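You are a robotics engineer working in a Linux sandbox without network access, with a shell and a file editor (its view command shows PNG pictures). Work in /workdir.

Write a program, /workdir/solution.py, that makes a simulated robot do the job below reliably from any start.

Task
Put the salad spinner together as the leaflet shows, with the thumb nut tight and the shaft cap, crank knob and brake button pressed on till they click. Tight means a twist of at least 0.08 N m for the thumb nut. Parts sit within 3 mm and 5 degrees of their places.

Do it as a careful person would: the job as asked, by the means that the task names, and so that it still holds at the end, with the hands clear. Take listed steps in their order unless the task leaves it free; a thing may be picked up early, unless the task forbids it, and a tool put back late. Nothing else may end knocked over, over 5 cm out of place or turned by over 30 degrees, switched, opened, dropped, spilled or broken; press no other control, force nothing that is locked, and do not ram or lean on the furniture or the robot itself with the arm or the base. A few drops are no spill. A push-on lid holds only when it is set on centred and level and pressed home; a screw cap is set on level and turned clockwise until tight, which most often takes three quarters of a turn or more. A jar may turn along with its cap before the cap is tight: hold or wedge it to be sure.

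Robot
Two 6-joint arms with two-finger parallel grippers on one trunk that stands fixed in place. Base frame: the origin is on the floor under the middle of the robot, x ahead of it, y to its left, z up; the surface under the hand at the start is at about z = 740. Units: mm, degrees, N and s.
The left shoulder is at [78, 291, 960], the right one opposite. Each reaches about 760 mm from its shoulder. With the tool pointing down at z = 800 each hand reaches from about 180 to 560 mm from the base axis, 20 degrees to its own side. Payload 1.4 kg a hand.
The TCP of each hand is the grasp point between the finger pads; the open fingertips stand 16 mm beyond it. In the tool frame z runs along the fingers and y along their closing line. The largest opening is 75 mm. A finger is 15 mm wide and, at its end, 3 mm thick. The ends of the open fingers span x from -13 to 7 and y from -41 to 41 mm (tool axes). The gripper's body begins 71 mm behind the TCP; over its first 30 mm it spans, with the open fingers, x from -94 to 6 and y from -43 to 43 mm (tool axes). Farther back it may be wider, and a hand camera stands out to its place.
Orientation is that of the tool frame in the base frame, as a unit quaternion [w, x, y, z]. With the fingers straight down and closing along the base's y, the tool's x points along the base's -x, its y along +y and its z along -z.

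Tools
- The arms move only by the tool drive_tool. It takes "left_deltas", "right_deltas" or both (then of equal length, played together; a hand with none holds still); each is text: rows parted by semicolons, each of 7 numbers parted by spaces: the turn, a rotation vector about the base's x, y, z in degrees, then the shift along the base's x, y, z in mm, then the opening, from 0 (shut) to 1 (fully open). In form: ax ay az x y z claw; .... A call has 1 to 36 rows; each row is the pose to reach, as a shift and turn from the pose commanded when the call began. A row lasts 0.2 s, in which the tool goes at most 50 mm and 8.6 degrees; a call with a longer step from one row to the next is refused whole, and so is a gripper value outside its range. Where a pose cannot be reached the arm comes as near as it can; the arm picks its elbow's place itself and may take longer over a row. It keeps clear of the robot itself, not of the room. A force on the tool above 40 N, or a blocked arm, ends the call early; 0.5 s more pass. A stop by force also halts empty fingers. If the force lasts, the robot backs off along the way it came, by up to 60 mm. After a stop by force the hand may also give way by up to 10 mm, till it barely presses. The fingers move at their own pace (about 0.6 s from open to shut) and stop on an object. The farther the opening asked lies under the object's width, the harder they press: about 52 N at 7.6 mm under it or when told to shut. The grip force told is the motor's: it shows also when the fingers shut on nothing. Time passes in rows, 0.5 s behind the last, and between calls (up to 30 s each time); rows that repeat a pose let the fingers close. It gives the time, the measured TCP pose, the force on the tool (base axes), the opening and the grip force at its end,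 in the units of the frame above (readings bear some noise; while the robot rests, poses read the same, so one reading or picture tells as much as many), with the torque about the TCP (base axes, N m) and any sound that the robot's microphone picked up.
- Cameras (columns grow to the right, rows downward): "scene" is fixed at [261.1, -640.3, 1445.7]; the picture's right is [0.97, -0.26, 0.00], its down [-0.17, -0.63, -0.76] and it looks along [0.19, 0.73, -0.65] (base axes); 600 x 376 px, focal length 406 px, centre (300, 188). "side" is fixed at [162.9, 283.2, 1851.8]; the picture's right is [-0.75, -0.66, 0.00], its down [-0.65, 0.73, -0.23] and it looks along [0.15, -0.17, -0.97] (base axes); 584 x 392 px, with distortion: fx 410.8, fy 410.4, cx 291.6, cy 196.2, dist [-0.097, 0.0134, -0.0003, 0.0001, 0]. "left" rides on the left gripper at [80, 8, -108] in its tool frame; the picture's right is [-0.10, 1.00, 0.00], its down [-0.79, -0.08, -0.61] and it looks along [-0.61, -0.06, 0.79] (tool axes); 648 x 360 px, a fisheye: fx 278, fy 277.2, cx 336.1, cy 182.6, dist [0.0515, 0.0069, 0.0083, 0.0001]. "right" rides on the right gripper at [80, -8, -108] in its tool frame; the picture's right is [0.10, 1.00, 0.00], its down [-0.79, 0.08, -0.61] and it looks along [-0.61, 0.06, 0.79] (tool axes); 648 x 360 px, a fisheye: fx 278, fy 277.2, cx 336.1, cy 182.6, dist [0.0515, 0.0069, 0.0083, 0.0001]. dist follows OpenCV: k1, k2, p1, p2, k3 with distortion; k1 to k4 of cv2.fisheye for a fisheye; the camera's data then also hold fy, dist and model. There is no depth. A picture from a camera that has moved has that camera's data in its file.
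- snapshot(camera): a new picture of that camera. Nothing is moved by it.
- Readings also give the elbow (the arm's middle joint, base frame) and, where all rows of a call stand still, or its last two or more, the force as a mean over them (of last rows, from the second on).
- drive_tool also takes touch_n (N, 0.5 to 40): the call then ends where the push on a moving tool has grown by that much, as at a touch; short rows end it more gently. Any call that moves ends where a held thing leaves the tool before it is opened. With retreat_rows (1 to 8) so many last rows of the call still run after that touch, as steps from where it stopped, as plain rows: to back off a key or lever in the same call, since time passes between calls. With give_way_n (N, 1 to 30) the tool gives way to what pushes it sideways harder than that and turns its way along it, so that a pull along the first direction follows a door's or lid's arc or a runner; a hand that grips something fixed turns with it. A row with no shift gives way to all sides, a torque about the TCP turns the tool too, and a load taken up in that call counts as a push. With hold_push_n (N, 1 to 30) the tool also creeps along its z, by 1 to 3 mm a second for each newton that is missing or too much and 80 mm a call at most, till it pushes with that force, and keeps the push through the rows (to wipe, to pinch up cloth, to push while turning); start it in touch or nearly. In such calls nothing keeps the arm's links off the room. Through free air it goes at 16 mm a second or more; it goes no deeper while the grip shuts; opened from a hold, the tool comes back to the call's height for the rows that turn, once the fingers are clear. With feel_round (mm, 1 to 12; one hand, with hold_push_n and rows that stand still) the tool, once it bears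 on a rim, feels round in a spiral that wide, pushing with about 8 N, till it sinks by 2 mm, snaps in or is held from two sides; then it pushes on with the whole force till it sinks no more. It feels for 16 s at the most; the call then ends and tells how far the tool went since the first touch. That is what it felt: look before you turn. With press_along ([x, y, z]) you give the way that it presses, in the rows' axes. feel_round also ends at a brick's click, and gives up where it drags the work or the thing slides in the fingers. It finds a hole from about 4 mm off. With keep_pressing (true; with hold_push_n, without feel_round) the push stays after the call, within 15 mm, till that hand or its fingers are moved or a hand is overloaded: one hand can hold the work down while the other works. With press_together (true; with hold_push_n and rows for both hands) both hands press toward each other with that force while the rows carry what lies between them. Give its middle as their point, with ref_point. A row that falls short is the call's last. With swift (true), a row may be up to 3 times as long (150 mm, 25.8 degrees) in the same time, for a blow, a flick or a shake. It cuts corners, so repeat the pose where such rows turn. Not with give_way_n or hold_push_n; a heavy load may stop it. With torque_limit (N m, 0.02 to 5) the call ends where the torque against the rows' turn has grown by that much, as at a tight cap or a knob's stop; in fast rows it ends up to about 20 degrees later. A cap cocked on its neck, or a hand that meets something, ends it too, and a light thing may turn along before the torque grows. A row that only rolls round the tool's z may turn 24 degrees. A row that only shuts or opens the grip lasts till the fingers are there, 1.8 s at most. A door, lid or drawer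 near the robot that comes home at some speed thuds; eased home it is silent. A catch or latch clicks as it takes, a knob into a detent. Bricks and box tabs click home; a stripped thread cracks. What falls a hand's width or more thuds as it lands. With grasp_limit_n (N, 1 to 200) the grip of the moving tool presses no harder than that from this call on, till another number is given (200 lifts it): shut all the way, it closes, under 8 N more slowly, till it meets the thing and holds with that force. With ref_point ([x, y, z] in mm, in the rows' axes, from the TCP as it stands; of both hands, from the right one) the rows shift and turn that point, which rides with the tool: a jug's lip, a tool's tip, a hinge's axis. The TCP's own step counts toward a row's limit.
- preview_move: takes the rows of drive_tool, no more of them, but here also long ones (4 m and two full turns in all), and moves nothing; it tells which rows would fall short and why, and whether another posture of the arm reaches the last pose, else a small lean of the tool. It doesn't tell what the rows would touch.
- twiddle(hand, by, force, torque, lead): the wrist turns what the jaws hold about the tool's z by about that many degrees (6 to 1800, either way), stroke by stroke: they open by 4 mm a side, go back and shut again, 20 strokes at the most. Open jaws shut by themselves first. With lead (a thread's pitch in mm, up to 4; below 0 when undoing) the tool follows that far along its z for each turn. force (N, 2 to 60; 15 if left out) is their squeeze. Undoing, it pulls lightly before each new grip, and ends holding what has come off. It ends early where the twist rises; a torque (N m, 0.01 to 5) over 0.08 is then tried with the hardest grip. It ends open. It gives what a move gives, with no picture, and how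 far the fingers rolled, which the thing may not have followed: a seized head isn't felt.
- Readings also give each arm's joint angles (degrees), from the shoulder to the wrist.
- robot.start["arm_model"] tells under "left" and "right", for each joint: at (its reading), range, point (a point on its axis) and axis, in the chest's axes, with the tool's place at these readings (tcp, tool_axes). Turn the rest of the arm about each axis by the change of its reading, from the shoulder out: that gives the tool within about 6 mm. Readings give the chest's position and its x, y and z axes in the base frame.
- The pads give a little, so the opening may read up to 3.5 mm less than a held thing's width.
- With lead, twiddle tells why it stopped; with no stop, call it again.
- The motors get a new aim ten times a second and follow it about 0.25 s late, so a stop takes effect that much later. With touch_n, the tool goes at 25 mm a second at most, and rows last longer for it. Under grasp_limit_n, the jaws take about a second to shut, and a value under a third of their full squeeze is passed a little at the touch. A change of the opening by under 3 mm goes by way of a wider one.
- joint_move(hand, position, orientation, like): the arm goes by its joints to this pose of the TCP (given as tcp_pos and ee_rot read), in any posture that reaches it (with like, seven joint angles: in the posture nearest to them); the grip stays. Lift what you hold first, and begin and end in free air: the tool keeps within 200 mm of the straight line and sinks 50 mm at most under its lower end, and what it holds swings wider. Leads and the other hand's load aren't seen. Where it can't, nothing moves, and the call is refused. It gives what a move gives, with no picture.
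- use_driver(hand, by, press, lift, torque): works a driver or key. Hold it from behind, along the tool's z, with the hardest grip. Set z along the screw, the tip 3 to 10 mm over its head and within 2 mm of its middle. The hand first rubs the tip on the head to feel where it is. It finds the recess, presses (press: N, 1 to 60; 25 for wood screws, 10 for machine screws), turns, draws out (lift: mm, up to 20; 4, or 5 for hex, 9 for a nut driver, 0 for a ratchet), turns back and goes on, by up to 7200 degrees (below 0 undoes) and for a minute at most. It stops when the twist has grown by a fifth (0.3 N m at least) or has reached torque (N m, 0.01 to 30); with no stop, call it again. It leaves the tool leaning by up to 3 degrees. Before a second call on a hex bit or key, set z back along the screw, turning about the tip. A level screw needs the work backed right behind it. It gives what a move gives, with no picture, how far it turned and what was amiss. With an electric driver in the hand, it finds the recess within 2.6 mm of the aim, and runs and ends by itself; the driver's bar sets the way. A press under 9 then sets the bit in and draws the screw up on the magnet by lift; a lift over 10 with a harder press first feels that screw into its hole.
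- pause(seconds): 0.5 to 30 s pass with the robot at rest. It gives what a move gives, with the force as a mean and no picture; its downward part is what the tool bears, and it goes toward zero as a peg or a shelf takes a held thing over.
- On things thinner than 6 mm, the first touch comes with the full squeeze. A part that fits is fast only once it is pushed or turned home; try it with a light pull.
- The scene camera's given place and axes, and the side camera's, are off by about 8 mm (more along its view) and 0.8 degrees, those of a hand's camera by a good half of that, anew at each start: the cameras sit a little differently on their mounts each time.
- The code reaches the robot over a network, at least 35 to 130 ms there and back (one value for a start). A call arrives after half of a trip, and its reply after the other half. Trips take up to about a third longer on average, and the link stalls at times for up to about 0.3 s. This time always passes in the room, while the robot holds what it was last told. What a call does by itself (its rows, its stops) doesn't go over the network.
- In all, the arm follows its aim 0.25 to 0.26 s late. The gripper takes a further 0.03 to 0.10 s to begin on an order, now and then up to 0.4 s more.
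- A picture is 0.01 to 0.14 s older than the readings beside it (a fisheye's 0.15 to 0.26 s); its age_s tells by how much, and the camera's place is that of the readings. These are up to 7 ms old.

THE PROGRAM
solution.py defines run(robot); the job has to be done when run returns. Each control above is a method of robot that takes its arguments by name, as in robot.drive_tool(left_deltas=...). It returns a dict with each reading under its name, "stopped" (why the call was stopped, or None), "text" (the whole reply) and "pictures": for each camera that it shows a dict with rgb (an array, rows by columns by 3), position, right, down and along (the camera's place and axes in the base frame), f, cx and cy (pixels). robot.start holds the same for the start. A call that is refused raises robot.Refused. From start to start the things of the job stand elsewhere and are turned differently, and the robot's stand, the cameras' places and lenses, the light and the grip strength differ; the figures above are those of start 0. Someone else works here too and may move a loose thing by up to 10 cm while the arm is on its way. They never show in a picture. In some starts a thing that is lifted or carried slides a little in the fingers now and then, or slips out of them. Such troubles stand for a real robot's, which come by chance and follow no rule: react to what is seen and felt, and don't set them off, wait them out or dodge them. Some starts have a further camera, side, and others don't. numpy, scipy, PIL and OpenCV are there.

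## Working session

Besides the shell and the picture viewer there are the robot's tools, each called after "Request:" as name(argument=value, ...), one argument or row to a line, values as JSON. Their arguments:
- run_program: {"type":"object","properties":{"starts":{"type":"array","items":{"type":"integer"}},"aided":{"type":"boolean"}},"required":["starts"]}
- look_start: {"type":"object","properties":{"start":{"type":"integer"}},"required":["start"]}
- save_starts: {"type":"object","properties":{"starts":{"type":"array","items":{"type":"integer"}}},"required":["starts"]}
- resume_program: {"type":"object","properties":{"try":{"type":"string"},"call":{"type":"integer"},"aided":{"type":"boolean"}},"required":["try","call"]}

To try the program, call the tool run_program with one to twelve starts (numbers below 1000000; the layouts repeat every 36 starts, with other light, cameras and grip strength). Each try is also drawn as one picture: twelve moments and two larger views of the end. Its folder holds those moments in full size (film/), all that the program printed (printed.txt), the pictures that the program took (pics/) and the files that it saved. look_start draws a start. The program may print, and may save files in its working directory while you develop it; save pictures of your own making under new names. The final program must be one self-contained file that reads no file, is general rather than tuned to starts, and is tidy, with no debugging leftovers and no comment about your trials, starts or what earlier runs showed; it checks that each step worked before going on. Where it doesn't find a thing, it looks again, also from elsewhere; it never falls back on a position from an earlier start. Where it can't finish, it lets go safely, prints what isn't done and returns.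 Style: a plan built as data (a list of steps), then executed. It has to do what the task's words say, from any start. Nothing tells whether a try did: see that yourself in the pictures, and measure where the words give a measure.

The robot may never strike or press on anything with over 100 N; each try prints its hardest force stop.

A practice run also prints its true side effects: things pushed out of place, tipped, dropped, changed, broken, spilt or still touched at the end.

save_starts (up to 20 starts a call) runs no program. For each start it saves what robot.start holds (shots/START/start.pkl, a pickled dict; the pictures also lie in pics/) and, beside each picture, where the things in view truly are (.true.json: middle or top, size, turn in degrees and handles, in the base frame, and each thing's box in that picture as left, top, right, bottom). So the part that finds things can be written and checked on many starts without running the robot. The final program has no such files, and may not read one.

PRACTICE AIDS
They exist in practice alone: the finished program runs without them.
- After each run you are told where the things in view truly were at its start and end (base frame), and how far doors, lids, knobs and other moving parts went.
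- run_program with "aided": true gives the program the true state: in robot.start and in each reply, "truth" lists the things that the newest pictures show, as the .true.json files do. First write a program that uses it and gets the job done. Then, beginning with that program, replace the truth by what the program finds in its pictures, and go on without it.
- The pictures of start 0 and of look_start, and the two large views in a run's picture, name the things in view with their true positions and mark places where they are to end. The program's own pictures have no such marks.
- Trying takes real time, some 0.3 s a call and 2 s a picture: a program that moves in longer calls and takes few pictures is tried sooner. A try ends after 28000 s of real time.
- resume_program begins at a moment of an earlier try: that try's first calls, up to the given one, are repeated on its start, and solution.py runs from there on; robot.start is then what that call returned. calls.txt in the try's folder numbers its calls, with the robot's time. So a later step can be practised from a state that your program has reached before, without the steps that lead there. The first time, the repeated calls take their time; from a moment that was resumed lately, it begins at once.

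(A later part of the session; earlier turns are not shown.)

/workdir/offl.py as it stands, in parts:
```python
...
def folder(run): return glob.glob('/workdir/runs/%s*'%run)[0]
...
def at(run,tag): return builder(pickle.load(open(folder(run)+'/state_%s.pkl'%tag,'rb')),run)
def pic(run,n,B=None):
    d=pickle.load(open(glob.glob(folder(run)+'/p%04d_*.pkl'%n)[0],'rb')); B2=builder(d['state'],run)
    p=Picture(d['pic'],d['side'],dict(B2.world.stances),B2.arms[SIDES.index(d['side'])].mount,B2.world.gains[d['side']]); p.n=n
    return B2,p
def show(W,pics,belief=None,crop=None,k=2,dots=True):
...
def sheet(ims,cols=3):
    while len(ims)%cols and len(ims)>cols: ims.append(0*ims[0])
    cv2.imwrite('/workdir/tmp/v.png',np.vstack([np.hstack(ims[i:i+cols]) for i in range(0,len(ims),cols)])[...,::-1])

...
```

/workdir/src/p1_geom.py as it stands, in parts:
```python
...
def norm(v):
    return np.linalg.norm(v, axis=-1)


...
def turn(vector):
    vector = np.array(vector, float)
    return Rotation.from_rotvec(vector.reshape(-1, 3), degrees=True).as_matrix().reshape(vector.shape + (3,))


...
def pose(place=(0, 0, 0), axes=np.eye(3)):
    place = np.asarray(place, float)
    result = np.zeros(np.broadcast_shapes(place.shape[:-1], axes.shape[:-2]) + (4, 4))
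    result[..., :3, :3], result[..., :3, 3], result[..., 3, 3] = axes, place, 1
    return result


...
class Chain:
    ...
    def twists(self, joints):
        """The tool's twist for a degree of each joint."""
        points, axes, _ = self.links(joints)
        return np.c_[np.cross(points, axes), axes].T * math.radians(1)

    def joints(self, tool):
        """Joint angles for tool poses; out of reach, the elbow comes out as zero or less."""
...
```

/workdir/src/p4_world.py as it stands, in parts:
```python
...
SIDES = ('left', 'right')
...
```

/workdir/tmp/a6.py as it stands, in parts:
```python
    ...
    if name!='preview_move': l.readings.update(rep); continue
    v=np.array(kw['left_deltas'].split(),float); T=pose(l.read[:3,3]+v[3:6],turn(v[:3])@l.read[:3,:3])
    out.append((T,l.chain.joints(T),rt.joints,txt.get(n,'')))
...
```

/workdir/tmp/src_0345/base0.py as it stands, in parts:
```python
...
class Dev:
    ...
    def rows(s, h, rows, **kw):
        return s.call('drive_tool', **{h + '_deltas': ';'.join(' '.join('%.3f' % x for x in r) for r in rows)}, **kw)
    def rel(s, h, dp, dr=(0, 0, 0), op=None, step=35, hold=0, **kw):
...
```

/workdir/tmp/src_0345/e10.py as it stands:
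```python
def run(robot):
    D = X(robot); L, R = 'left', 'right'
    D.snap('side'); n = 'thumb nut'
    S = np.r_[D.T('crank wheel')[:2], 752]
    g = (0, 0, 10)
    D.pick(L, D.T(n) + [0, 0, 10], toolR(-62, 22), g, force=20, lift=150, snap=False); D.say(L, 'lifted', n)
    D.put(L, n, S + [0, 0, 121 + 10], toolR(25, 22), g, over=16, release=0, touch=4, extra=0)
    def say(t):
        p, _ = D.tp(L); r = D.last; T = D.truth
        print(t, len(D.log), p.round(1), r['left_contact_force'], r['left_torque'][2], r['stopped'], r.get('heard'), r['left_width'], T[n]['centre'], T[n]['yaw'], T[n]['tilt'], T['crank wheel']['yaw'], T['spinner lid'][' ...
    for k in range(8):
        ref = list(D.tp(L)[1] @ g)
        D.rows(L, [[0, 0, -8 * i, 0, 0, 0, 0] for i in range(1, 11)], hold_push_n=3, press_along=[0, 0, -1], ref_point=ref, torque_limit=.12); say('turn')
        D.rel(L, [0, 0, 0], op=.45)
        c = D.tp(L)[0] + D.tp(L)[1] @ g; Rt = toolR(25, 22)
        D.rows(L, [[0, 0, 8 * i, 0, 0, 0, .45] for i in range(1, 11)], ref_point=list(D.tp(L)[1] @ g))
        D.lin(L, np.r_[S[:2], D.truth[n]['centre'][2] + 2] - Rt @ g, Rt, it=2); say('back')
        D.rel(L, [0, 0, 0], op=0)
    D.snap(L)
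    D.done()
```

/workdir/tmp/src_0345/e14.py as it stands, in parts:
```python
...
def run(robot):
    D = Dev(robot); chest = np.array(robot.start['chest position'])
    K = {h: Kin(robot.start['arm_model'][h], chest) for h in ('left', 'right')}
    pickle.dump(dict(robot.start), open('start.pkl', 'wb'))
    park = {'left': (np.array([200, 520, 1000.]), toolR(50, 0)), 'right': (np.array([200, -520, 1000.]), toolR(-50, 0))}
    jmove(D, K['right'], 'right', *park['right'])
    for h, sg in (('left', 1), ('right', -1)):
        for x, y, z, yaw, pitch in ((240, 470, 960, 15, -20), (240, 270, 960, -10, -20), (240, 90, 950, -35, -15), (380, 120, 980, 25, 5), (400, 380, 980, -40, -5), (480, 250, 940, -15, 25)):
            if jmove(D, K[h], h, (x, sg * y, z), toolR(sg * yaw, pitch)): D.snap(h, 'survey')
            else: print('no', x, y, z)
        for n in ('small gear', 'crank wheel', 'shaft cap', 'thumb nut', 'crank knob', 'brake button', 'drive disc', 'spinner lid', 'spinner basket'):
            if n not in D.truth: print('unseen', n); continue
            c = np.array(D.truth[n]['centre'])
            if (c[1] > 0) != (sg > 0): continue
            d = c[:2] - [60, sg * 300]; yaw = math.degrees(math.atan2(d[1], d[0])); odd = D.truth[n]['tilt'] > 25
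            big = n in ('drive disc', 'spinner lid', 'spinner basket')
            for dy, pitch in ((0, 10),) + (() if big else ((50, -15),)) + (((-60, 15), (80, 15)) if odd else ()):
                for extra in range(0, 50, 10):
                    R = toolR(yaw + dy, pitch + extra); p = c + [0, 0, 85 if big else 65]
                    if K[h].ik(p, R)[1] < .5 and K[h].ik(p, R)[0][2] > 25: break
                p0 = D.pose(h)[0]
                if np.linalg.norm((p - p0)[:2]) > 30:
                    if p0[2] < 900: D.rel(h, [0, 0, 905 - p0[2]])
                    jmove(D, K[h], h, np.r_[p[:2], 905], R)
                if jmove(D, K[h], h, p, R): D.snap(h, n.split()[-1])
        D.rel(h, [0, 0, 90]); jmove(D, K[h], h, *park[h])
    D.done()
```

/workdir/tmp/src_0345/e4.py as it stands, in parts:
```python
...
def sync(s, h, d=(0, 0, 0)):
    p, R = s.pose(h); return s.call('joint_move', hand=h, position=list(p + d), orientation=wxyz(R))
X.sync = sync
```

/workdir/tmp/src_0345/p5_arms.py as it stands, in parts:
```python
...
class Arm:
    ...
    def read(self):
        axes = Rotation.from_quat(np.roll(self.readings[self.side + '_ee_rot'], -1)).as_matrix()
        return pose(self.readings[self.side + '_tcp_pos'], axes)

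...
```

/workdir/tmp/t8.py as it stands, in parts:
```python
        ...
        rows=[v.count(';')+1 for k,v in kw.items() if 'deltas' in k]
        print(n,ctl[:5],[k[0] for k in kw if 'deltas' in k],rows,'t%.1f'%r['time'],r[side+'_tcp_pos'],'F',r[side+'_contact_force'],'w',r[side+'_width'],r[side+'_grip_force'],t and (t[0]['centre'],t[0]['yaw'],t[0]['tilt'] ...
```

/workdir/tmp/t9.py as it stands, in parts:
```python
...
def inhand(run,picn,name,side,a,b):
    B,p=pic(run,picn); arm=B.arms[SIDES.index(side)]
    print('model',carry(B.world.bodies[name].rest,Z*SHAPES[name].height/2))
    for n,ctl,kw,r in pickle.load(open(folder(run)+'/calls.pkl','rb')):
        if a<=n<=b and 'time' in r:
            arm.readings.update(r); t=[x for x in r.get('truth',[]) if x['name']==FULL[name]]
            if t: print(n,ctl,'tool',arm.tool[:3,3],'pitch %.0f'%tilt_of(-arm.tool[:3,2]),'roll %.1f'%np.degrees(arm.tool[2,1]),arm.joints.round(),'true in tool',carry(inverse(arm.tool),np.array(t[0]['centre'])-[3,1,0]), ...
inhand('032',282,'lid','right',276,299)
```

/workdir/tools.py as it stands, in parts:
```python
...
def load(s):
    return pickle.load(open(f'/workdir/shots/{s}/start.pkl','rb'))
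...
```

```bash
cd /workdir && cat > tmp/t13.py <<'E'
import pickle,glob,numpy as np,cv2
F=[f for p in sorted(glob.glob('/workdir/tmp/faces_*.pkl')) for f in pickle.load(open(p,'rb'))]
R={'cap':9.75,'nut':11.75,'knob':7.8,'button':12.75}
x,y=np.meshgrid(np.arange(-12,12.1,.5),np.arange(-12,12.1,.5),indexing='ij'); r=np.hypot(x,y)
def stat(f):
    m=(r<6)&f['seen']
    if (f['seen']&(r<3.5)).sum()<.5*(r<3.5).sum(): return None
    L=np.log(f['rgb'][m]+12); A=np.c_[np.ones(m.sum()),x[m],y[m]]
    res=L-A@np.linalg.lstsq(A,L,rcond=None)[0]
    return np.sqrt((res**2).mean())
ims=[]
for name in R:
    S=[(stat(f),f) for f in F if f['name']==name and f['cos']>.35]
    S=sorted([s for s in S if s[0] is not None],key=lambda s:-s[0])
    print(name,len(S),' '.join('%.3f'%s for s,_ in S))
    for s,f in S[:24]:
        im=f['rgb']*np.where(f['seen'],1,.3)[...,None]; im=im/np.percentile(f['rgb'][r<7].max(-1),90)*190
        im=cv2.resize(im.clip(0,255).astype(np.uint8),(116,116),interpolation=cv2.INTER_CUBIC)
        cv2.putText(im,'%.3f c%.1f'%(s,f['cos']),(1,11),0,.4,(0,255,255),1); cv2.putText(im,'%s %d t%d'%(f['run'][:3],f['n'],f['tilt']),(1,112),0,.4,(0,255,255),1)
        ims.append(im)
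    while len(ims)%12: ims.append(0*ims[0])
cv2.imwrite('/workdir/tmp/v.png',np.vstack([np.hstack(ims[i:i+12]) for i in range(0,len(ims),12)])[...,::-1])
E
python3 tmp/t13.py
```

```text
cap 96 0.176 0.155 0.111 0.099 0.070 0.068 0.061 0.060 0.060 0.060 0.059 0.059 0.059 0.058 0.058 0.058 0.057 0.057 0.056 0.053 0.051 0.051 0.049 0.049 0.047 0.047 0.047 0.046 0.046 0.045 0.044 0.043 0.043 0.042 0.042 0.042 0.041 0.040 0.039 0.038 0.038 0.038 0.037 0.037 0.036 0.036 0.036 0.036 0.035 0.035 0.034 0.033 0.033 0.033 0.033 0.032 0.032 0.032 0.032 0.030 0.030 0.029 0.029 0.028 0.027 0.027 0.025 0.025 0.025 0.022 0.022 0.021 0.021 0.021 0.021 0.021 0.020 0.020 0.019 0.018 0.018 0.018 0.018 0.018 0.017 0.017 0.016 0.016 0.015 0.015 0.014 0.013 0.013 0.013 0.013 0.011
nut 68 0.332 0.330 0.327 0.313 0.231 0.193 0.169 0.134 0.132 0.127 0.118 0.112 0.108 0.107 0.104 0.104 0.092 0.091 0.090 0.084 0.078 0.063 0.061 0.060 0.059 0.057 0.057 0.057 0.055 0.054 0.053 0.052 0.051 0.050 0.046 0.045 0.044 0.044 0.043 0.042 0.039 0.035 0.033 0.033 0.029 0.029 0.028 0.027 0.027 0.026 0.025 0.025 0.025 0.024 0.023 0.023 0.022 0.021 0.021 0.021 0.018 0.017 0.016 0.016 0.016 0.015 0.015 0.010
knob 21 0.089 0.069 0.042 0.039 0.037 0.036 0.036 0.025 0.023 0.017 0.016 0.016 0.013 0.012 0.012 0.009 0.009 0.008 0.007 0.007 0.004
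button 29 0.169 0.147 0.097 0.096 0.095 0.066 0.062 0.049 0.047 0.043 0.042 0.041 0.036 0.034 0.034 0.032 0.030 0.027 0.025 0.024 0.022 0.020 0.020 0.020 0.018 0.017 0.014 0.013 0.011
```

View /workdir/tmp/v.png

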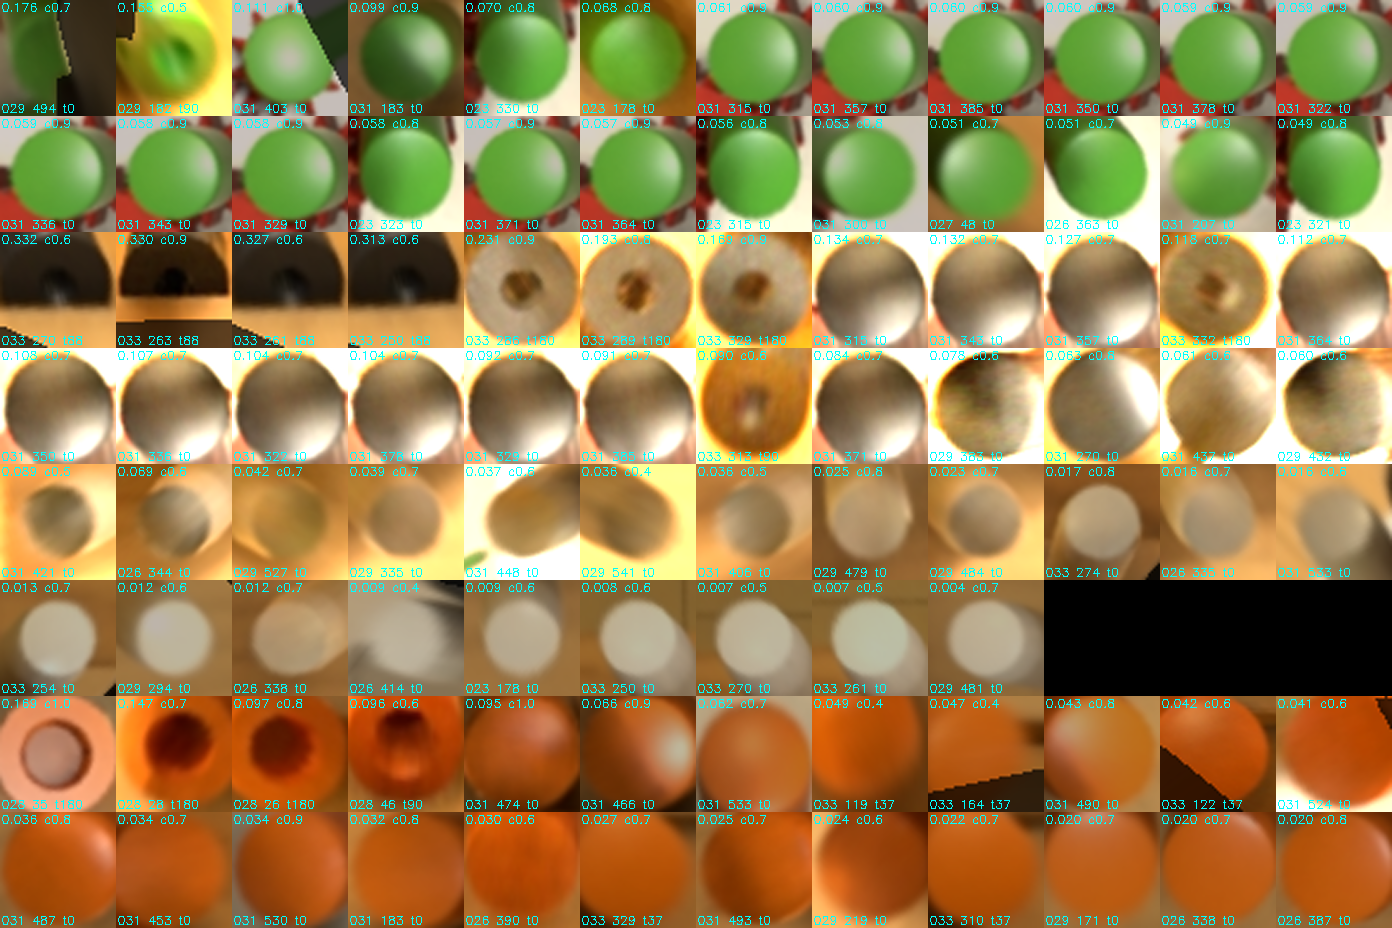

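```bash
cd /workdir && cat > tmp/t13.py <<'E'
import pickle,glob,numpy as np,cv2
from scipy.ndimage import map_coordinates
F=[f for p in sorted(glob.glob('/workdir/tmp/faces_*.pkl')) for f in pickle.load(open(p,'rb'))]
H={'cap':3.3,'nut':3.3,'knob':3.3,'button':6.3}
def hole(f): return f['tilt']>170 or (f['run'][:3],f['n'],f['name']) in [('033',n,'nut') for n in (250,261,263,270,313)]+[('029',182,'cap'),('028',46,'button')]
def samp(im,P): return np.stack([map_coordinates(im[...,k],[(P[...,0]+12)*2,(P[...,1]+12)*2],order=1) for k in range(im.shape[-1])],-1)
def stat(f,mode):
    a=np.linspace(0,2*np.pi,24,endpoint=False); d=np.c_[np.cos(a),np.sin(a)]
    rr=H[f['name']]+np.arange(-2.5,3.6,.5)
    P=d[:,None]*rr[:,None]
    L=np.log(samp(f['rgb'],P)+12); seen=samp(f['seen'][...,None].astype(float),P)[...,0].min(1)>.99
    if seen.sum()<8: return None
    if mode==0:  # third difference-like: step against neighbours
        s=L[:,3:]-L[:,:-3]           # 1.5 mm steps
        v=np.linalg.norm(s[:,:-3]-s[:,-1:],axis=-1).max(1)
    elif mode==1: # residual from straight line per ray
        A=np.c_[np.ones(len(rr)),rr]; Pm=np.eye(len(rr))-A@np.linalg.pinv(A)
        v=np.sqrt((np.einsum('ij,ajk->aik',Pm,L)**2).mean((1,2)))
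    elif mode==2:
        A=np.c_[np.ones(len(rr)),rr,rr**2]; Pm=np.eye(len(rr))-A@np.linalg.pinv(A)
        v=np.sqrt((np.einsum('ij,ajk->aik',Pm,L)**2).mean((1,2)))
    return np.median(v[seen])
for mode in (0,1,2):
  print('mode',mode)
  for name in H:
    S=[(stat(f,mode),f) for f in F if f['name']==name and f['cos']>.3]
    S=sorted([s for s in S if s[0] is not None],key=lambda s:-s[0])
    print(' ',name,'HOLE',' '.join('%.3f'%s for s,f in S if hole(f)),'| BLANK',' '.join('%.3f(%d c%.1f)'%(s,f['n'],f['cos']) for s,f in [x for x in S if not hole(x[1])][:6]),'med %.3f'%np.median([s for s,f in S if not hole(f)]))
E
python3 tmp/t13.py
```

```text
mode 0
  cap HOLE 0.299 | BLANK 0.264(183 c0.9) 0.170(505 c0.6) 0.118(467 c0.6) 0.117(256 c0.9) 0.105(434 c0.3) 0.100(403 c1.0) med 0.057
  nut HOLE 0.777 0.656 0.644 0.622 0.551 0.516 0.455 0.359 0.187 | BLANK 0.140(383 c0.6) 0.124(336 c0.7) 0.118(460 c0.6) 0.115(432 c0.6) 0.108(342 c0.5) 0.104(554 c0.5) med 0.076
  knob HOLE  | BLANK 0.221(421 c0.5) 0.220(448 c0.6) 0.181(344 c0.6) 0.134(406 c0.5) 0.131(541 c0.4) 0.124(484 c0.7) med 0.087
  button HOLE 1.029 0.639 0.424 0.391 | BLANK 0.222(466 c0.9) 0.190(122 c0.6) 0.165(119 c0.4) 0.162(474 c1.0) 0.154(390 c0.6) 0.154(533 c0.7) med 0.107
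mode 1
  cap HOLE 0.047 | BLANK 0.039(183 c0.9) 0.024(505 c0.6) 0.017(403 c1.0) 0.016(467 c0.6) 0.015(256 c0.9) 0.015(554 c0.4) med 0.008
  nut HOLE 0.136 0.124 0.115 0.090 0.076 0.070 0.063 0.052 0.036 | BLANK 0.020(383 c0.6) 0.018(336 c0.7) 0.016(342 c0.5) 0.016(432 c0.6) 0.016(554 c0.5) 0.015(390 c0.6) med 0.011
  knob HOLE  | BLANK 0.033(421 c0.5) 0.027(344 c0.6) 0.027(448 c0.6) 0.019(541 c0.4) 0.019(406 c0.5) 0.018(484 c0.7) med 0.011
  button HOLE 0.201 0.098 0.065 0.058 | BLANK 0.031(466 c0.9) 0.026(122 c0.6) 0.024(119 c0.4) 0.023(474 c1.0) 0.019(487 c0.8) 0.019(533 c0.7) med 0.015
mode 2
  cap HOLE 0.029 | BLANK 0.010(256 c0.9) 0.010(467 c0.6) 0.009(265 c0.6) 0.008(187 c0.7) 0.007(403 c1.0) 0.007(160 c0.5) med 0.004
  nut HOLE 0.069 0.066 0.065 0.063 0.050 0.040 0.033 0.031 0.021 | BLANK 0.014(383 c0.6) 0.011(425 c0.6) 0.010(418 c0.6) 0.010(397 c0.6) 0.010(583 c0.4) 0.010(467 c0.6) med 0.007
  knob HOLE  | BLANK 0.016(421 c0.5) 0.013(448 c0.6) 0.010(541 c0.4) 0.010(484 c0.7) 0.010(344 c0.6) 0.009(406 c0.5) med 0.006
  button HOLE 0.137 0.053 0.046 0.028 | BLANK 0.012(530 c0.9) 0.011(493 c0.7) 0.011(122 c0.6) 0.010(390 c0.6) 0.010(524 c0.6) 0.009(487 c0.8) med 0.007
```

```bash
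cd /workdir && cat src/p6*.py
```

```text
# ---------------------------------------------------------------- planning

PITCHES = np.array([-28, -20, -10, 0, 8, 16, 24, 31, 37, 42, 47, 51.])
FINGER_SKIN = {way: np.r_[shape.corners, shape.solids[0].edges[::2, 0], shape.solids[1].edges[:, 0]]
               for way, shape in FINGERS.items()}
PALM_SKIN = np.concatenate([solid.skin() for solid in PALM.solids])
HAND_BALLS = np.array([[0, 30, -15, 25], [0, -30, -15, 25], [-25, 40, -55, 40], [-25, -40, -55, 40],
                       [-44, 0, -100, 55], [40, 0, -115, 15], [86, 0, -116, 28]], float)
TRUNK = np.array([145., 0, 960])  # its front and its top
LINK_RADIUS = 45.
EYE = np.array([80., 0, -108])
RELEASE_ROOM, LEAST_GAP = 13., 4.5
STROKE_STEP, THREAD_CAUGHT, THREAD_PITCH = 7.5, 6.5, 1.
ONE_WAY = ('lid', 'wheel')


@dataclass(frozen=True)
class Site:
    """Where a part is gripped: a point, the width there, the squeeze, and the ways to close on it.

    Tip is where the point lies between the fingers, room how much wider they open, and brush how much
    nearer than usual they may come to other things.
    """
    point: tuple
    width: float
    force: float
    ways: tuple = tuple(range(0, 360, 15))
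    cost: float = 0
    tip: tuple = (1.5, 0, 11.5)
    room: float = 20
    brush: float = 0

    def grasps(self, ways, pitches):
        return pose(self.point, tool_axes(ways, pitches)) @ pose(np.negative(self.tip))


ACROSS = (90, 270)
SITES = {
    'basket': [Site((0, 0, 42), 20, 40)], 'disc': [Site((0, 0, 18), 12, 40)],
    'lid': [Site((*HANDLE, 20), 16, 50, ACROSS), Site((HANDLE[0], 20, 21), 16, 50, ACROSS, 4),
            Site((HANDLE[0], -20, 21), 16, 50, ACROSS, 4), Site((*STUD, 20), 8, 50, ACROSS, 14),
            Site((*STUD, 20), 8, 50, tuple(range(0, 360, 30)), 30)],
    'wheel': [Site((0, 0, 18), 18, 35)], 'gear': [Site((0, 0, 7.5), 28.5, 20)], 'cap': [Site((0, 0, 8), 20, 40)],
    'nut': [Site((0, 0, 8.5), 24, 25)], 'button': [Site((0, 0, 7.5), 26, 40)],
    'knob': [Site((0, 0, 20), 18, 40), Site((0, 0, 27), 18, 45, cost=6, brush=1.5)]}
# With the very fingertips, to get a small part out of a tight place.
PINCHES = {name: [replace(SITES[name][0], point=(0, 0, height), cost=14, tip=(ahead, 0, 12), room=13, brush=4)
                  for ahead in (-2.5, 3)]
           for name, height in (('gear', 7.5), ('cap', 10), ('nut', 10.5), ('button', 8.5), ('knob', 22))}


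@dataclass
class Move:
    """One way to take a part somewhere: grasp is the tool's pose on the part."""
    cost: float
    arm: Arm
    site: Site
    grasp: np.ndarray
    goal: np.ndarray


def balls(arm, joints):
    """Balls along the links and round the hand: centres and radii."""
    points, _, tool = arm.chain.links(joints + arm.world.belief[arm.side, 'zero'])
    base = arm.world.belief[arm.side, 'base']
    centres = [points[..., i:i + 1, :] * (1 - part) + points[..., i + 1:i + 2, :] * part
               for i, parts in ((1, (.5, .75, 1)), (2, (.25, .5, .75, 1)), (3, (1,))) for part in parts]
    return (np.concatenate(centres + [carry(tool, HAND_BALLS[:, :3])], -2) + base,
            np.r_[[LINK_RADIUS] * len(centres), HAND_BALLS[:, 3]])


def trunk_gaps(arm, joints):
    """The gaps between the trunk and the forearm, the wrist and the hand, as the robot reckons them."""
    points, _, tool = arm.chain.links(joints)
    links = np.stack([.25 * points[..., 2, :] + .75 * points[..., 3, :], points[..., 3, :], points[..., 4, :]], -2)
    gaps = (np.concatenate([links, carry(tool, PALM.corners)], -2) - TRUNK)[..., ::2].max(-1)
    return gaps - np.r_[[LINK_RADIUS] * 3, np.zeros(len(PALM.corners))]


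def strain(arm, joints):
    """How awkward postures are; infinite where they cannot be taken."""
    margin, (_, _, elbow, wrist, swing, roll) = arm.chain.margin(joints), np.moveaxis(joints, -1, 0)
    gap = trunk_gaps(arm, joints).min(-1)
    cost = (8 * ramp(-margin, -12, -2) ** 2 + ((swing - 90) / 45) ** 2 + (roll / 80) ** 2
            + 3 * ramp(-elbow, -50, -25) + 6 * ramp(elbow - np.minimum(wrist, 0), 135, 155) + 8 * ramp(-gap, -28, 0))
    folded = (elbow - np.minimum(wrist, 0) > 158) | (gap < 0)
    return np.where((margin > 2) & ~folded, cost, np.inf)


class Room:
    """What one arm has to keep clear of; ahead are postures that the other arm is going to take."""

    def __init__(self, arm, other=None, without=(), ahead=()):
        self.arm, world, self.other = arm, arm.world, None
        self.frames = {name: world.frame(name) for name, body in world.bodies.items()
                       if body.carrier not in SIDES and name not in without}
        if other:
            centres, radii = balls(other, np.array([other.joints, *ahead]))
            self.other = centres.reshape(-1, 3), np.tile(radii, len(centres))
            if other.held:
                self.frames[other.held] = other.tool @ world.bodies[other.held].rest

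    def gaps(self, points):
        flat = points.reshape(-1, 3)
        gaps = flat[:, 2] - 900 if not self.frames else np.full(len(flat), 90.)
        for name, frame in self.frames.items():
            near = np.flatnonzero(norm(flat - frame[:3, 3]) < SHAPES[name].extent + (1e3 if name == 'board' else 110))
            local = (flat[near] - frame[:3, 3]) @ frame[:3, :3]
            gaps[near] = np.minimum.reduce([gaps[near]] + [piece.gap(local) for piece in BULK[name]])
        return gaps.reshape(points.shape[:-1])

    def other_gaps(self, points):
        if self.other is None:
            return np.full(points.shape[:-1], 1e3)
        return (norm(points[..., None, :] - self.other[0]) - self.other[1]).min(-1)

    def clearances(self, tools, joints, opening, load=np.zeros((0, 3)), brush=0):
        """For each pose, the gaps round the hand, its load and the links; fingertips count 4 mm thinner."""
        hand = np.concatenate([skin + Y * way * opening / 2 for way, skin in FINGER_SKIN.items()] + [PALM_SKIN])
        centres, radii = balls(self.arm, joints)
        links = radii == LINK_RADIUS
        leeway = 4 * (hand[:, 2] > 8) + brush * (hand[:, 2] > -20)
        return np.concatenate([self.gaps(carry(tools, hand)) + leeway, self.gaps(carry(tools, load)),
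                               self.gaps(centres[..., links, :]) - LINK_RADIUS,
                               self.other_gaps(centres) - radii - 20, trunk_gaps(self.arm, joints) + 25], -1)

    def crowding(self, tools, opening, lifts, brush, least=LEAST_GAP):
        """A cost for standing close to things, at poses and above them; infinite where the hand would touch."""
        cost = np.zeros(len(tools))
        for lift in lifts:
            live = np.flatnonzero(np.isfinite(cost))
            if len(live):
                raised = shifted(tools[live], Z * lift)
                joints = self.arm.joints_for(raised, rough=True)
                gaps = self.clearances(raised, joints, opening, brush=brush)
                cost[live] += np.where((gaps.min(1) > least) & (self.arm.chain.margin(joints) > 1),
                                       (np.maximum(least + 9 - gaps, 0) ** 2).sum(1) / 400, np.inf)
        return cost

    def climb(self, tool, level):
        """Joint angles from a pose up to a level, drawn in where the arm would not reach straight up."""
        inward = -unit((tool[:3, 3] - self.arm.chain.base) * [1, 1, 0])
        changes = grid(range(0, 100, 8), range(0, 25, 6))
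        changes = changes[np.argsort(changes @ [1, 2.5])]
        path = [self.arm.joints_for(tool)]
        for lift in np.linspace(0, level - tool[2, 3], max(0, math.ceil((level - tool[2, 3]) / 28)) + 1)[1:]:
            options = pose(tool[:3, 3] + Z * lift + np.outer(changes[:, 0], inward),
                           about(np.cross(Z, inward), changes[:, 1]) @ tool[:3, :3])
            joints = self.arm.joints_for(options)
            reached = self.arm.chain.margin(joints) > 1
            if reached.any():
                path.append(joints[reached.argmax()])
        return path

    def route(self, goal, opening, load=np.zeros((0, 3))):
        """A joint path to a pose: up, across and down, as low as leaves room."""
        start, routes = self.arm.tool, []
        for level in range(int(min(start[2, 3], goal[2, 3])), 1060, 30):
            path = self.climb(start, level) + self.climb(goal, level)[::-1]
            joints = np.concatenate([np.linspace(a, b, 2 + int(abs(b - a).max() / 1.5)) for a, b in zip(path, path[1:])])
            tools = self.arm.tool_at(joints)
            gaps = self.clearances(tools, joints, opening, load).min(1)
            gone = np.r_[0, np.cumsum(norm(np.diff(carry(tools, HAND_BALLS[:, :3]), axis=0)).max(1))]
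            wanted = np.minimum.reduce([np.full(len(gaps), 25.)] + [
                gap - 2 + .3 * np.maximum(way - 25, 0) for gap, way in ((gaps[0], gone), (gaps[-1], gone[-1] - gone))])
            if (gaps >= wanted).all():
                return path[1:]
            routes.append(((gaps - np.minimum(wanted, 10)).min(), path[1:]))
        spare, path = max(routes, key=lambda route: route[0])
        if spare < -3:
            raise Trouble(f'no free way for the {self.arm.side} arm')
        return path

    def view(self, point, distance, elevation, earlier=()):
        """The cost and the pose of the best look at a point, from another side than the earlier eyes."""
        ways, pitches, rolls, lengths, aside = grid(
            range(-90, 91, 15), range(-10, 51, 10), (0, -80, 80) if elevation > 60 else [0],
            distance + np.array([0, 40, 90]), (-.8, -.4, 0, .4, .8)).T
        lines = unit(Z - .4 * X + np.outer(aside, Y)) * lengths[:, None]
        tools = pose(point, tool_axes(ways + self.arm.outward(point), pitches) @ about(Z, rolls)) @ pose(-EYE - lines)
        joints, eyes = self.arm.joints_for(tools, rough=True), carry(tools, [EYE])[:, 0]
        cost = (strain(self.arm, joints) + ((90 - tilt_of(unit(eyes - point)) - elevation) / 13) ** 2
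                + (lengths - distance) / 20 + 3 * aside ** 2)
        for eye in earlier:
            cost += 10 * ramp(unit(eyes - point) @ unit(eye - point), .55, 1)
        centres, radii = balls(self.arm, joints)
        cost[(self.other_gaps(centres) - radii).min(1) < 45] = np.inf
        best = np.argsort(cost)[:90]
        lines = point + unit(eyes[best] - point)[:, None] * np.arange(30, 170, 7.)[:, None]
        hidden = np.minimum(self.gaps(lines), self.other_gaps(lines) + 10).min(1)
        cost = cost[best] + self.crowding(tools[best], FULL_OPENING, [0], 0, 20) + 12 * ramp(-hidden, -10, 0)
        return cost.min(), tools[best[cost.argmin()]]

    def strokes(self, frame, site):
        """The best sweep of the hand round a part, clockwise: its cost and its grasps."""
        ways, sweeps = np.arange(135, -136, -STROKE_STEP) + self.arm.outward(frame[:3, 3]), [(np.inf, None)]
        for pitch in PITCHES[PITCHES >= 0]:
            tools = shifted(site.grasps(ways, pitch), frame[:3, 3])
            cost = strain(self.arm, self.arm.joints_for(tools, rough=True))
            able = np.flatnonzero(np.isfinite(cost))
            cost[able] += self.crowding(tools[able], site.width + site.room, (0, THREAD_CAUGHT), site.brush)
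            for first, last in combinations(range(len(ways)), 2):
                if 30 <= (last - first) * STROKE_STEP <= 195:
                    sweeps.append((cost[first:last + 1].mean() + pitch / 15 + 2e3 / (last - first) / STROKE_STEP,
                                   tools[first:last + 1]))
        cost, tools = min(sweeps, key=lambda sweep: sweep[0])
        return cost, None if tools is None else shifted(tools, -frame[:3, 3])

    def grasps(self, name, frame, site, flips):
        """The grasps on a part at a pose that this arm can take: costs, grasps and their pitches."""
        ways, pitches = grid(site.ways, np.arange(-180, 180, 7.5) if flips else PITCHES).T
        grasps = site.grasps(ways, pitches)
        tools = frame @ grasps
        slant = tilt_of(-tools[:, :3, 2])
        cost = strain(self.arm, self.arm.joints_for(tools, rough=True)) + (tools[:, 2, 1] / .15) ** 2
        able = np.flatnonzero(np.isfinite(cost) & (slant < 53) & (abs(tools[:, 2, 1]) < .45))
        self.frames[name] = frame
        cost = cost[able] + self.crowding(tools[able], site.width + site.room, (0, 14, 34), site.brush)
        del self.frames[name]
        order = np.argsort(cost)[:np.isfinite(cost).sum()]
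        if name not in ONE_WAY:
            order = order[np.unique(pitches[able][order], return_index=True)[1]]
        return cost[order], grasps[able][order], pitches[able][order]

    def best(self, site, cost, grasps, goals, lifts, least=LEAST_GAP):
        """The cheapest of the pairs of a grasp and a goal that leaves room for the hand."""
        tools = goals @ grasps
        cost = cost + strain(self.arm, self.arm.joints_for(tools, rough=True))
        order = np.argsort(cost)[:np.isfinite(cost).sum()]
        for some in np.array_split(order[:600], max(1, len(order[:600]) // 60)):
            total = cost[some] + self.crowding(tools[some], site.width + RELEASE_ROOM, lifts, site.brush, least)
            if np.isfinite(total).any():
                pick = some[total.argmin()]
                return Move(total.min(), self.arm, site, grasps[pick], goals[pick])
        return None


def cheapest(moves):
    return min((move for move in moves if move), key=lambda move: move.cost, default=None)


class Planner:
    """Chooses the arm, the grasp and, where one move will not do, a place to set the part down."""

    def __init__(self, arms, name, tried):
        self.name, self.tried, self.world = name, tried, arms[0].world
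        self.rooms = [Room(arm, without=[name]) for arm in arms]

    def holds(self, frame, flips=False):
        for room, site in product(self.rooms, SITES[self.name] + (PINCHES[self.name] if flips else [])):
            cost, grasps, pitches = room.grasps(self.name, frame, site, flips)
            for move in self.tried:
                if move.arm is room.arm and move.site == site:
                    cost = cost + 2 + 16 * ramp((grasps[:, :3, :3] * move.grasp[:3, :3]).sum((1, 2)), 2.55, 2.95)
            if len(cost):
                yield room, site, cost + site.cost, grasps, pitches

    def direct(self, frame, goals, costs, lift):
        moves = []
        for room, site, cost, grasps, pitches in self.holds(frame):
            cost = cost + ((pitches - 8) / 22) ** 2
            one, other = grid(range(len(cost)), range(len(goals))).astype(int).T
            moves.append(room.best(site, cost[one] + costs[other], grasps[one], goals[other], (0, lift)))
        return cheapest(moves)

    def free_spots(self, frame, count):
        """Well spread places on the board with room for the part and a hand."""
        room, radius = self.rooms[0], SHAPES[self.name].radius
        low, high = np.array([BOARD_FRONT, -BOARD_SIDE]) + radius + 22, np.array([BOARD_BACK, BOARD_SIDE]) - radius - 22
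        spots = carry(room.frames['board'], grid(*(np.arange(a, b, 15) for a, b in zip(low, high)), [0]))
        space = np.min([norm((spots - other[:3, 3])[:, :2]) - SHAPES[name].radius
                        for name, other in room.frames.items() if name != 'board'], axis=0) - radius
        stretch = norm(spots[:, :2] - [[[60, 300]], [[60, -300]]])
        cost = np.where(space > 15, 6 * ramp(-space, -70, -15) + norm(spots - frame[:3, 3]) / 250
                        + (abs(stretch - 420) / 80).min(0) + ramp(stretch.max(0), 500, 650), np.inf)
        chosen = []
        while len(chosen) < count and np.isfinite(cost.min()):
            chosen.append((cost.min(), spots[cost.argmin()]))
            cost[norm(spots - chosen[-1][1]) < 65] = np.inf
        return chosen

    def set_down(self, holds, spot):
        """The best move to a spot: the part comes to stand there, or else to lie on its side."""
        moves, shape = [], SHAPES[self.name]
        steady = {'knob': 14, 'wheel': 12}.get(self.name, 33 if self.name in TUMBLING else 5)
        for room, site, cost, grasps, pitches in holds:
            one, pitch, way = grid(range(len(cost)), PITCHES, range(-105, 106, 15)).T
            one = one.astype(int)
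            tilt = abs(wrapped(pitch - pitches[one]))
            price = cost[one] + ((pitch - 8) / 25) ** 2 + np.where(
                tilt <= steady, 6 * (tilt / steady) ** 2, 40 + ((tilt - 90) / 7) ** 2)
            keep = (tilt <= steady) | ((abs(tilt - 90) < 19) & (self.name in TUMBLING))
            axes = tool_axes(way[keep] + room.arm.outward(spot), pitch[keep]) @ np.swapaxes(
                grasps[one[keep], :3, :3], 1, 2)
            places = spot - axes[:, :, 2] * [1, 1, 0] * shape.height / 2
            places[:, 2] -= (axes[:, 2] @ SKIN[self.name].T).min(1) - 1.5
            moves.append(room.best(site, price[keep], grasps[one[keep]], pose(places, axes), (0, 30)))
        return cheapest(moves)

    def by_way_of(self, frame, goals, costs, lift):
        """The best first move, where the part has to be set down and taken anew."""
        holds, moves = list(self.holds(frame, self.name in TUMBLING)), []
        for cost, spot in self.free_spots(frame, 7):
            move = self.set_down(holds, spot)
            if move:
                axes = move.goal[:3, :3]
                onward = None
                if tilt_of(axes[:, 2]) < 45:
                    onward = self.direct(pose(spot, between(axes[:, 2], Z) @ axes), goals, costs, lift)
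                move.cost += cost + (onward.cost if onward else 40)
                moves.append(move)
        return cheapest(moves)
```

```bash
cd /workdir && cat > tmp/t14.py <<'E'
exec(open('/workdir/offl.py').read())
ims=[]
for n in (360,361,370,371,376,383,385,392,406):
    B,p=pic('033',n); ims+=show(B.world,[p],crop=[672,28,865],k=4,dots=False)
sheet(ims,3)
E
python3 tmp/t14.py
```

```text
(no output)
```

View /workdir/tmp/v.png

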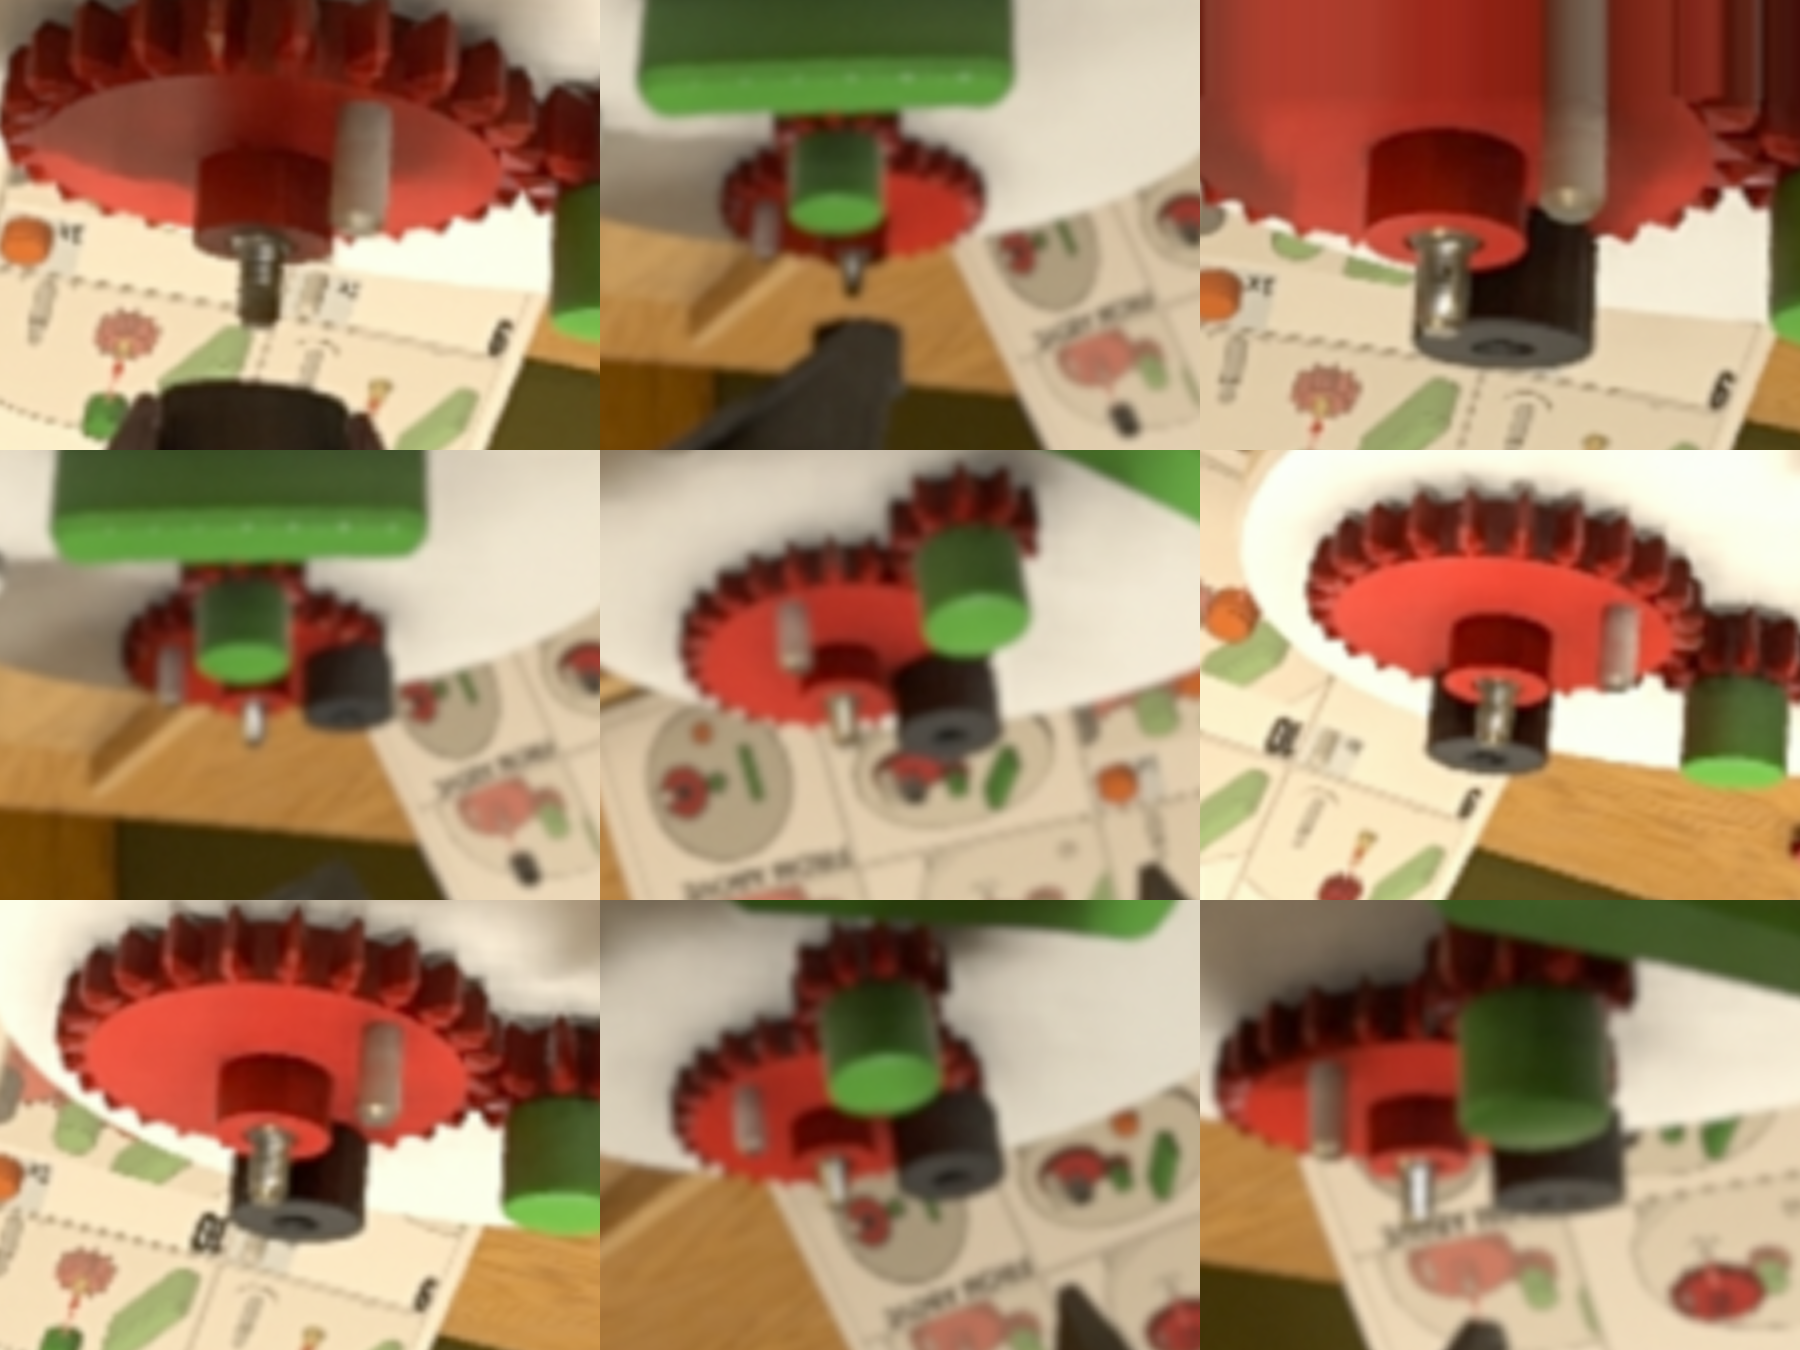

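```bash
cd /workdir && sed -n 95,185p src/p1*.py; cat > tmp/t15.py <<'E'
exec(open('/workdir/offl.py').read())
X_,Y_=[],[]
for run in ('031','033'):
    B=at(run,'basket'); calls=pickle.load(open(folder(run)+'/calls.pkl','rb'))
    cmd={s:None for s in SIDES}
    def P(r,s): return pose(r[s+'_tcp_pos'],Rotation.from_quat(np.roll(r[s+'_ee_rot'],-1)).as_matrix())
    for n,name,kw,r in calls:
        if name=='joint_move':
            cmd[kw['hand']]=pose(kw['position'],Rotation.from_quat(np.roll(kw['orientation'],-1)).as_matrix()); continue
        if name!='drive_tool': continue
        s='left' if 'left_deltas' in kw else 'right'
        if cmd[s] is None or 'hold_push_n' in kw or r['stopped']: cmd[s]=None; continue
        row=np.array(kw[s+'_deltas'].split(';')[-1].split(),float)
        cmd[s]=pose(cmd[s][:3,3]+row[3:6],turn(row[:3])@cmd[s][:3,:3])
        a=B.arms[SIDES.index(s)]; q=a.chain.joints(P(r,s)); dq=a.chain.joints(cmd[s])-q
        tw=a.chain.twists(q)   # 6x6 per degree, about origin
        p=np.array(r[s+'_tcp_pos']); F=np.array(r[s+'_contact_force']); T=np.array(r[s+'_torque'])
        v=tw[:3]+np.cross(tw[3:].T,p).T
        tau=(F@v/1000+T@tw[3:])*180/np.pi
        if abs(dq).max()<3: X_.append(dq); Y_.append(tau)
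X_,Y_=np.array(X_),np.array(Y_); print(len(X_), tw[3:].round(3))
for j in range(6):
    c=np.polyfit(X_[:,j],Y_[:,j],1); print(j,'Nm/rad',-c[0]*180/np.pi,'r',np.corrcoef(X_[:,j],Y_[:,j])[0,1],'sd dq',X_[:,j].std())
E
python3 tmp/t15.py
```

```text
def ring(radius, count, height=0., phase=0.):
    angle = (np.arange(count) + phase) * 2 * np.pi / count
    return np.c_[radius * np.cos(angle), radius * np.sin(angle), np.full(count, float(height))]


def grid(*ranges):
    return np.stack(np.meshgrid(*ranges, indexing='ij'), -1).reshape(-1, len(ranges)).astype(float)


def motions(frame):
    """Twists (shift, turn about the origin) for a mm along and a degree about each axis."""
    axes = frame[:3, :3]
    spin = axes * math.radians(1)
    return np.block([[axes, np.cross(frame[:3, 3], spin.T).T], [np.zeros((3, 3)), spin]])


class Chain:
    """An arm's kinematics: a base joint, three parallel joints and a two-joint wrist."""
    USED = [0, 1, 3, 4, 5, 6]
    REST = np.array([0., 0, 90, 90, 90, 0])
    IDEAL = np.array([Z, Y, Y, Y, X, Z])

    def __init__(self, model, chest):
        self.limits = np.array(model['range'], float)[self.USED] + [5, -5]
        at = np.array(model['at'])[self.USED]
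        moved, points, axes = np.eye(4), [], []
        for joint, change in zip(self.USED, self.REST - at):
            point, axis = np.add(model['point'][joint], chest), unit(np.array(model['axis'][joint]))
            points.append(carry(moved, point))
            axes.append(moved[:3, :3] @ axis)
            moved = moved @ spun(np.eye(4), point, about(axis, change))
        self.signs = np.sign((np.array(axes) * self.IDEAL).sum(1))
        self.points = np.array(points)
        self.points[:, 1] = self.points[0, 1]
        self.points[4:, 0], self.points[4:, 2] = points[5][0], points[4][2]
        self.home = pose(carry(moved, np.add(model['tcp'], chest)), tool_axes(0, 0))
        self.base = self.points[0] * [1, 1, 0]

    def links(self, joints):
        """A point on each joint's axis, the axes and the tool's pose."""
        points, axes, moved = [], [], np.eye(4)
        for i, (point, axis) in enumerate(zip(self.points, self.IDEAL * self.signs[:, None])):
            rotation = about(axis, joints[..., i] - self.REST[i])
            moved = moved @ pose(point - rotation @ point, rotation)
            points.append(moved[..., :3, :3] @ point + moved[..., :3, 3])
            axes.append(moved[..., :3, :3] @ axis)
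        return np.stack(points, -2), np.stack(axes, -2), moved @ self.home

    def tool(self, joints):
        return self.links(joints)[2]

    def twists(self, joints):
        """The tool's twist for a degree of each joint."""
        points, axes, _ = self.links(joints)
        return np.c_[np.cross(points, axes), axes].T * math.radians(1)

    def joints(self, tool):
        """Joint angles for tool poses; out of reach, the elbow comes out as zero or less."""
        moved = tool @ inverse(self.home)
        centre = moved[..., :3, :3] @ self.points[5] + moved[..., :3, 3] - self.base
        swing = heading(centre)
        wrist = about(Z, -swing) @ moved[..., :3, :3]
        pitch = np.arctan2(wrist[..., 0, 2], wrist[..., 2, 2])
        flat = (self.points - self.base) @ [1j, 0, 1]
        upper, fore = flat[2] - flat[1], flat[3] - flat[2]
        goal = (1j * norm(centre[..., :2]) + centre[..., 2]
                - (flat[5] - flat[3]) * np.exp(1j * pitch) - flat[1])
        cosine = (abs(goal) ** 2 - abs(upper) ** 2 - abs(fore) ** 2) / (2 * abs(upper * fore))
        elbow = np.arccos(np.clip(cosine, -1, 1)) - np.angle(fore / upper)
        shoulder = np.angle(goal / (upper + fore * np.exp(1j * elbow)))
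        angles = np.degrees([np.radians(swing), shoulder, elbow, pitch - shoulder - elbow,
                             np.arcsin(np.clip(-wrist[..., 1, 2], -1, 1)),
                             np.arctan2(wrist[..., 1, 0], wrist[..., 1, 1])])
        result = np.moveaxis(angles, 0, -1) * self.signs + self.REST
        result[..., 2] = np.where(cosine < 1, result[..., 2], -1)
        return result

    def margin(self, joints):
        """Degrees left to the nearest joint limit or to a stretched elbow."""
        room = np.minimum(joints - self.limits[:, 0], self.limits[:, 1] - joints).min(-1)
        return np.minimum(room, joints[..., 2] - 22)

    def weight_torques(self, joints):
        points, axes, tool = self.links(joints)
        masses = [(1, 1.4, points[..., 1:3, :].mean(-2, keepdims=True)), (3, .5, points[..., 4:5, :]),
                  (2, 1., points[..., 2:4, :].mean(-2, keepdims=True)), (5, .9, carry(tool, [[-30, 0, -95]]))]
        return sum((np.arange(6) <= last) * mass * -9.81e-3 * np.cross(axes, centre - points)[..., 2]
                   for last, mass, centre in masses)


755 [[ 0.  0.  0.  0.  0. -0.]
 [ 0.  0.  0.  0. -0.  0.]
 [-0.  0.  0.  0.  0.  0.]]
0 Nm/rad 12.857949503328623 r -0.12903362058573775 sd dq 0.146478428623606
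1 Nm/rad 4.097130756305115 r -0.06487450314241616 sd dq 0.37667060662554464
2 Nm/rad 5.289963621076104 r -0.05519094910638322 sd dq 0.45007999711051005
3 Nm/rad 12.218819682580888 r -0.1360554878530662 sd dq 0.3777981272176388
4 Nm/rad -0.27756741077364566 r 0.009269426222535385 sd dq 0.18430465570669655
5 Nm/rad 2.8633155399525174 r -0.1731138890797786 sd dq 0.20074590830621877
```

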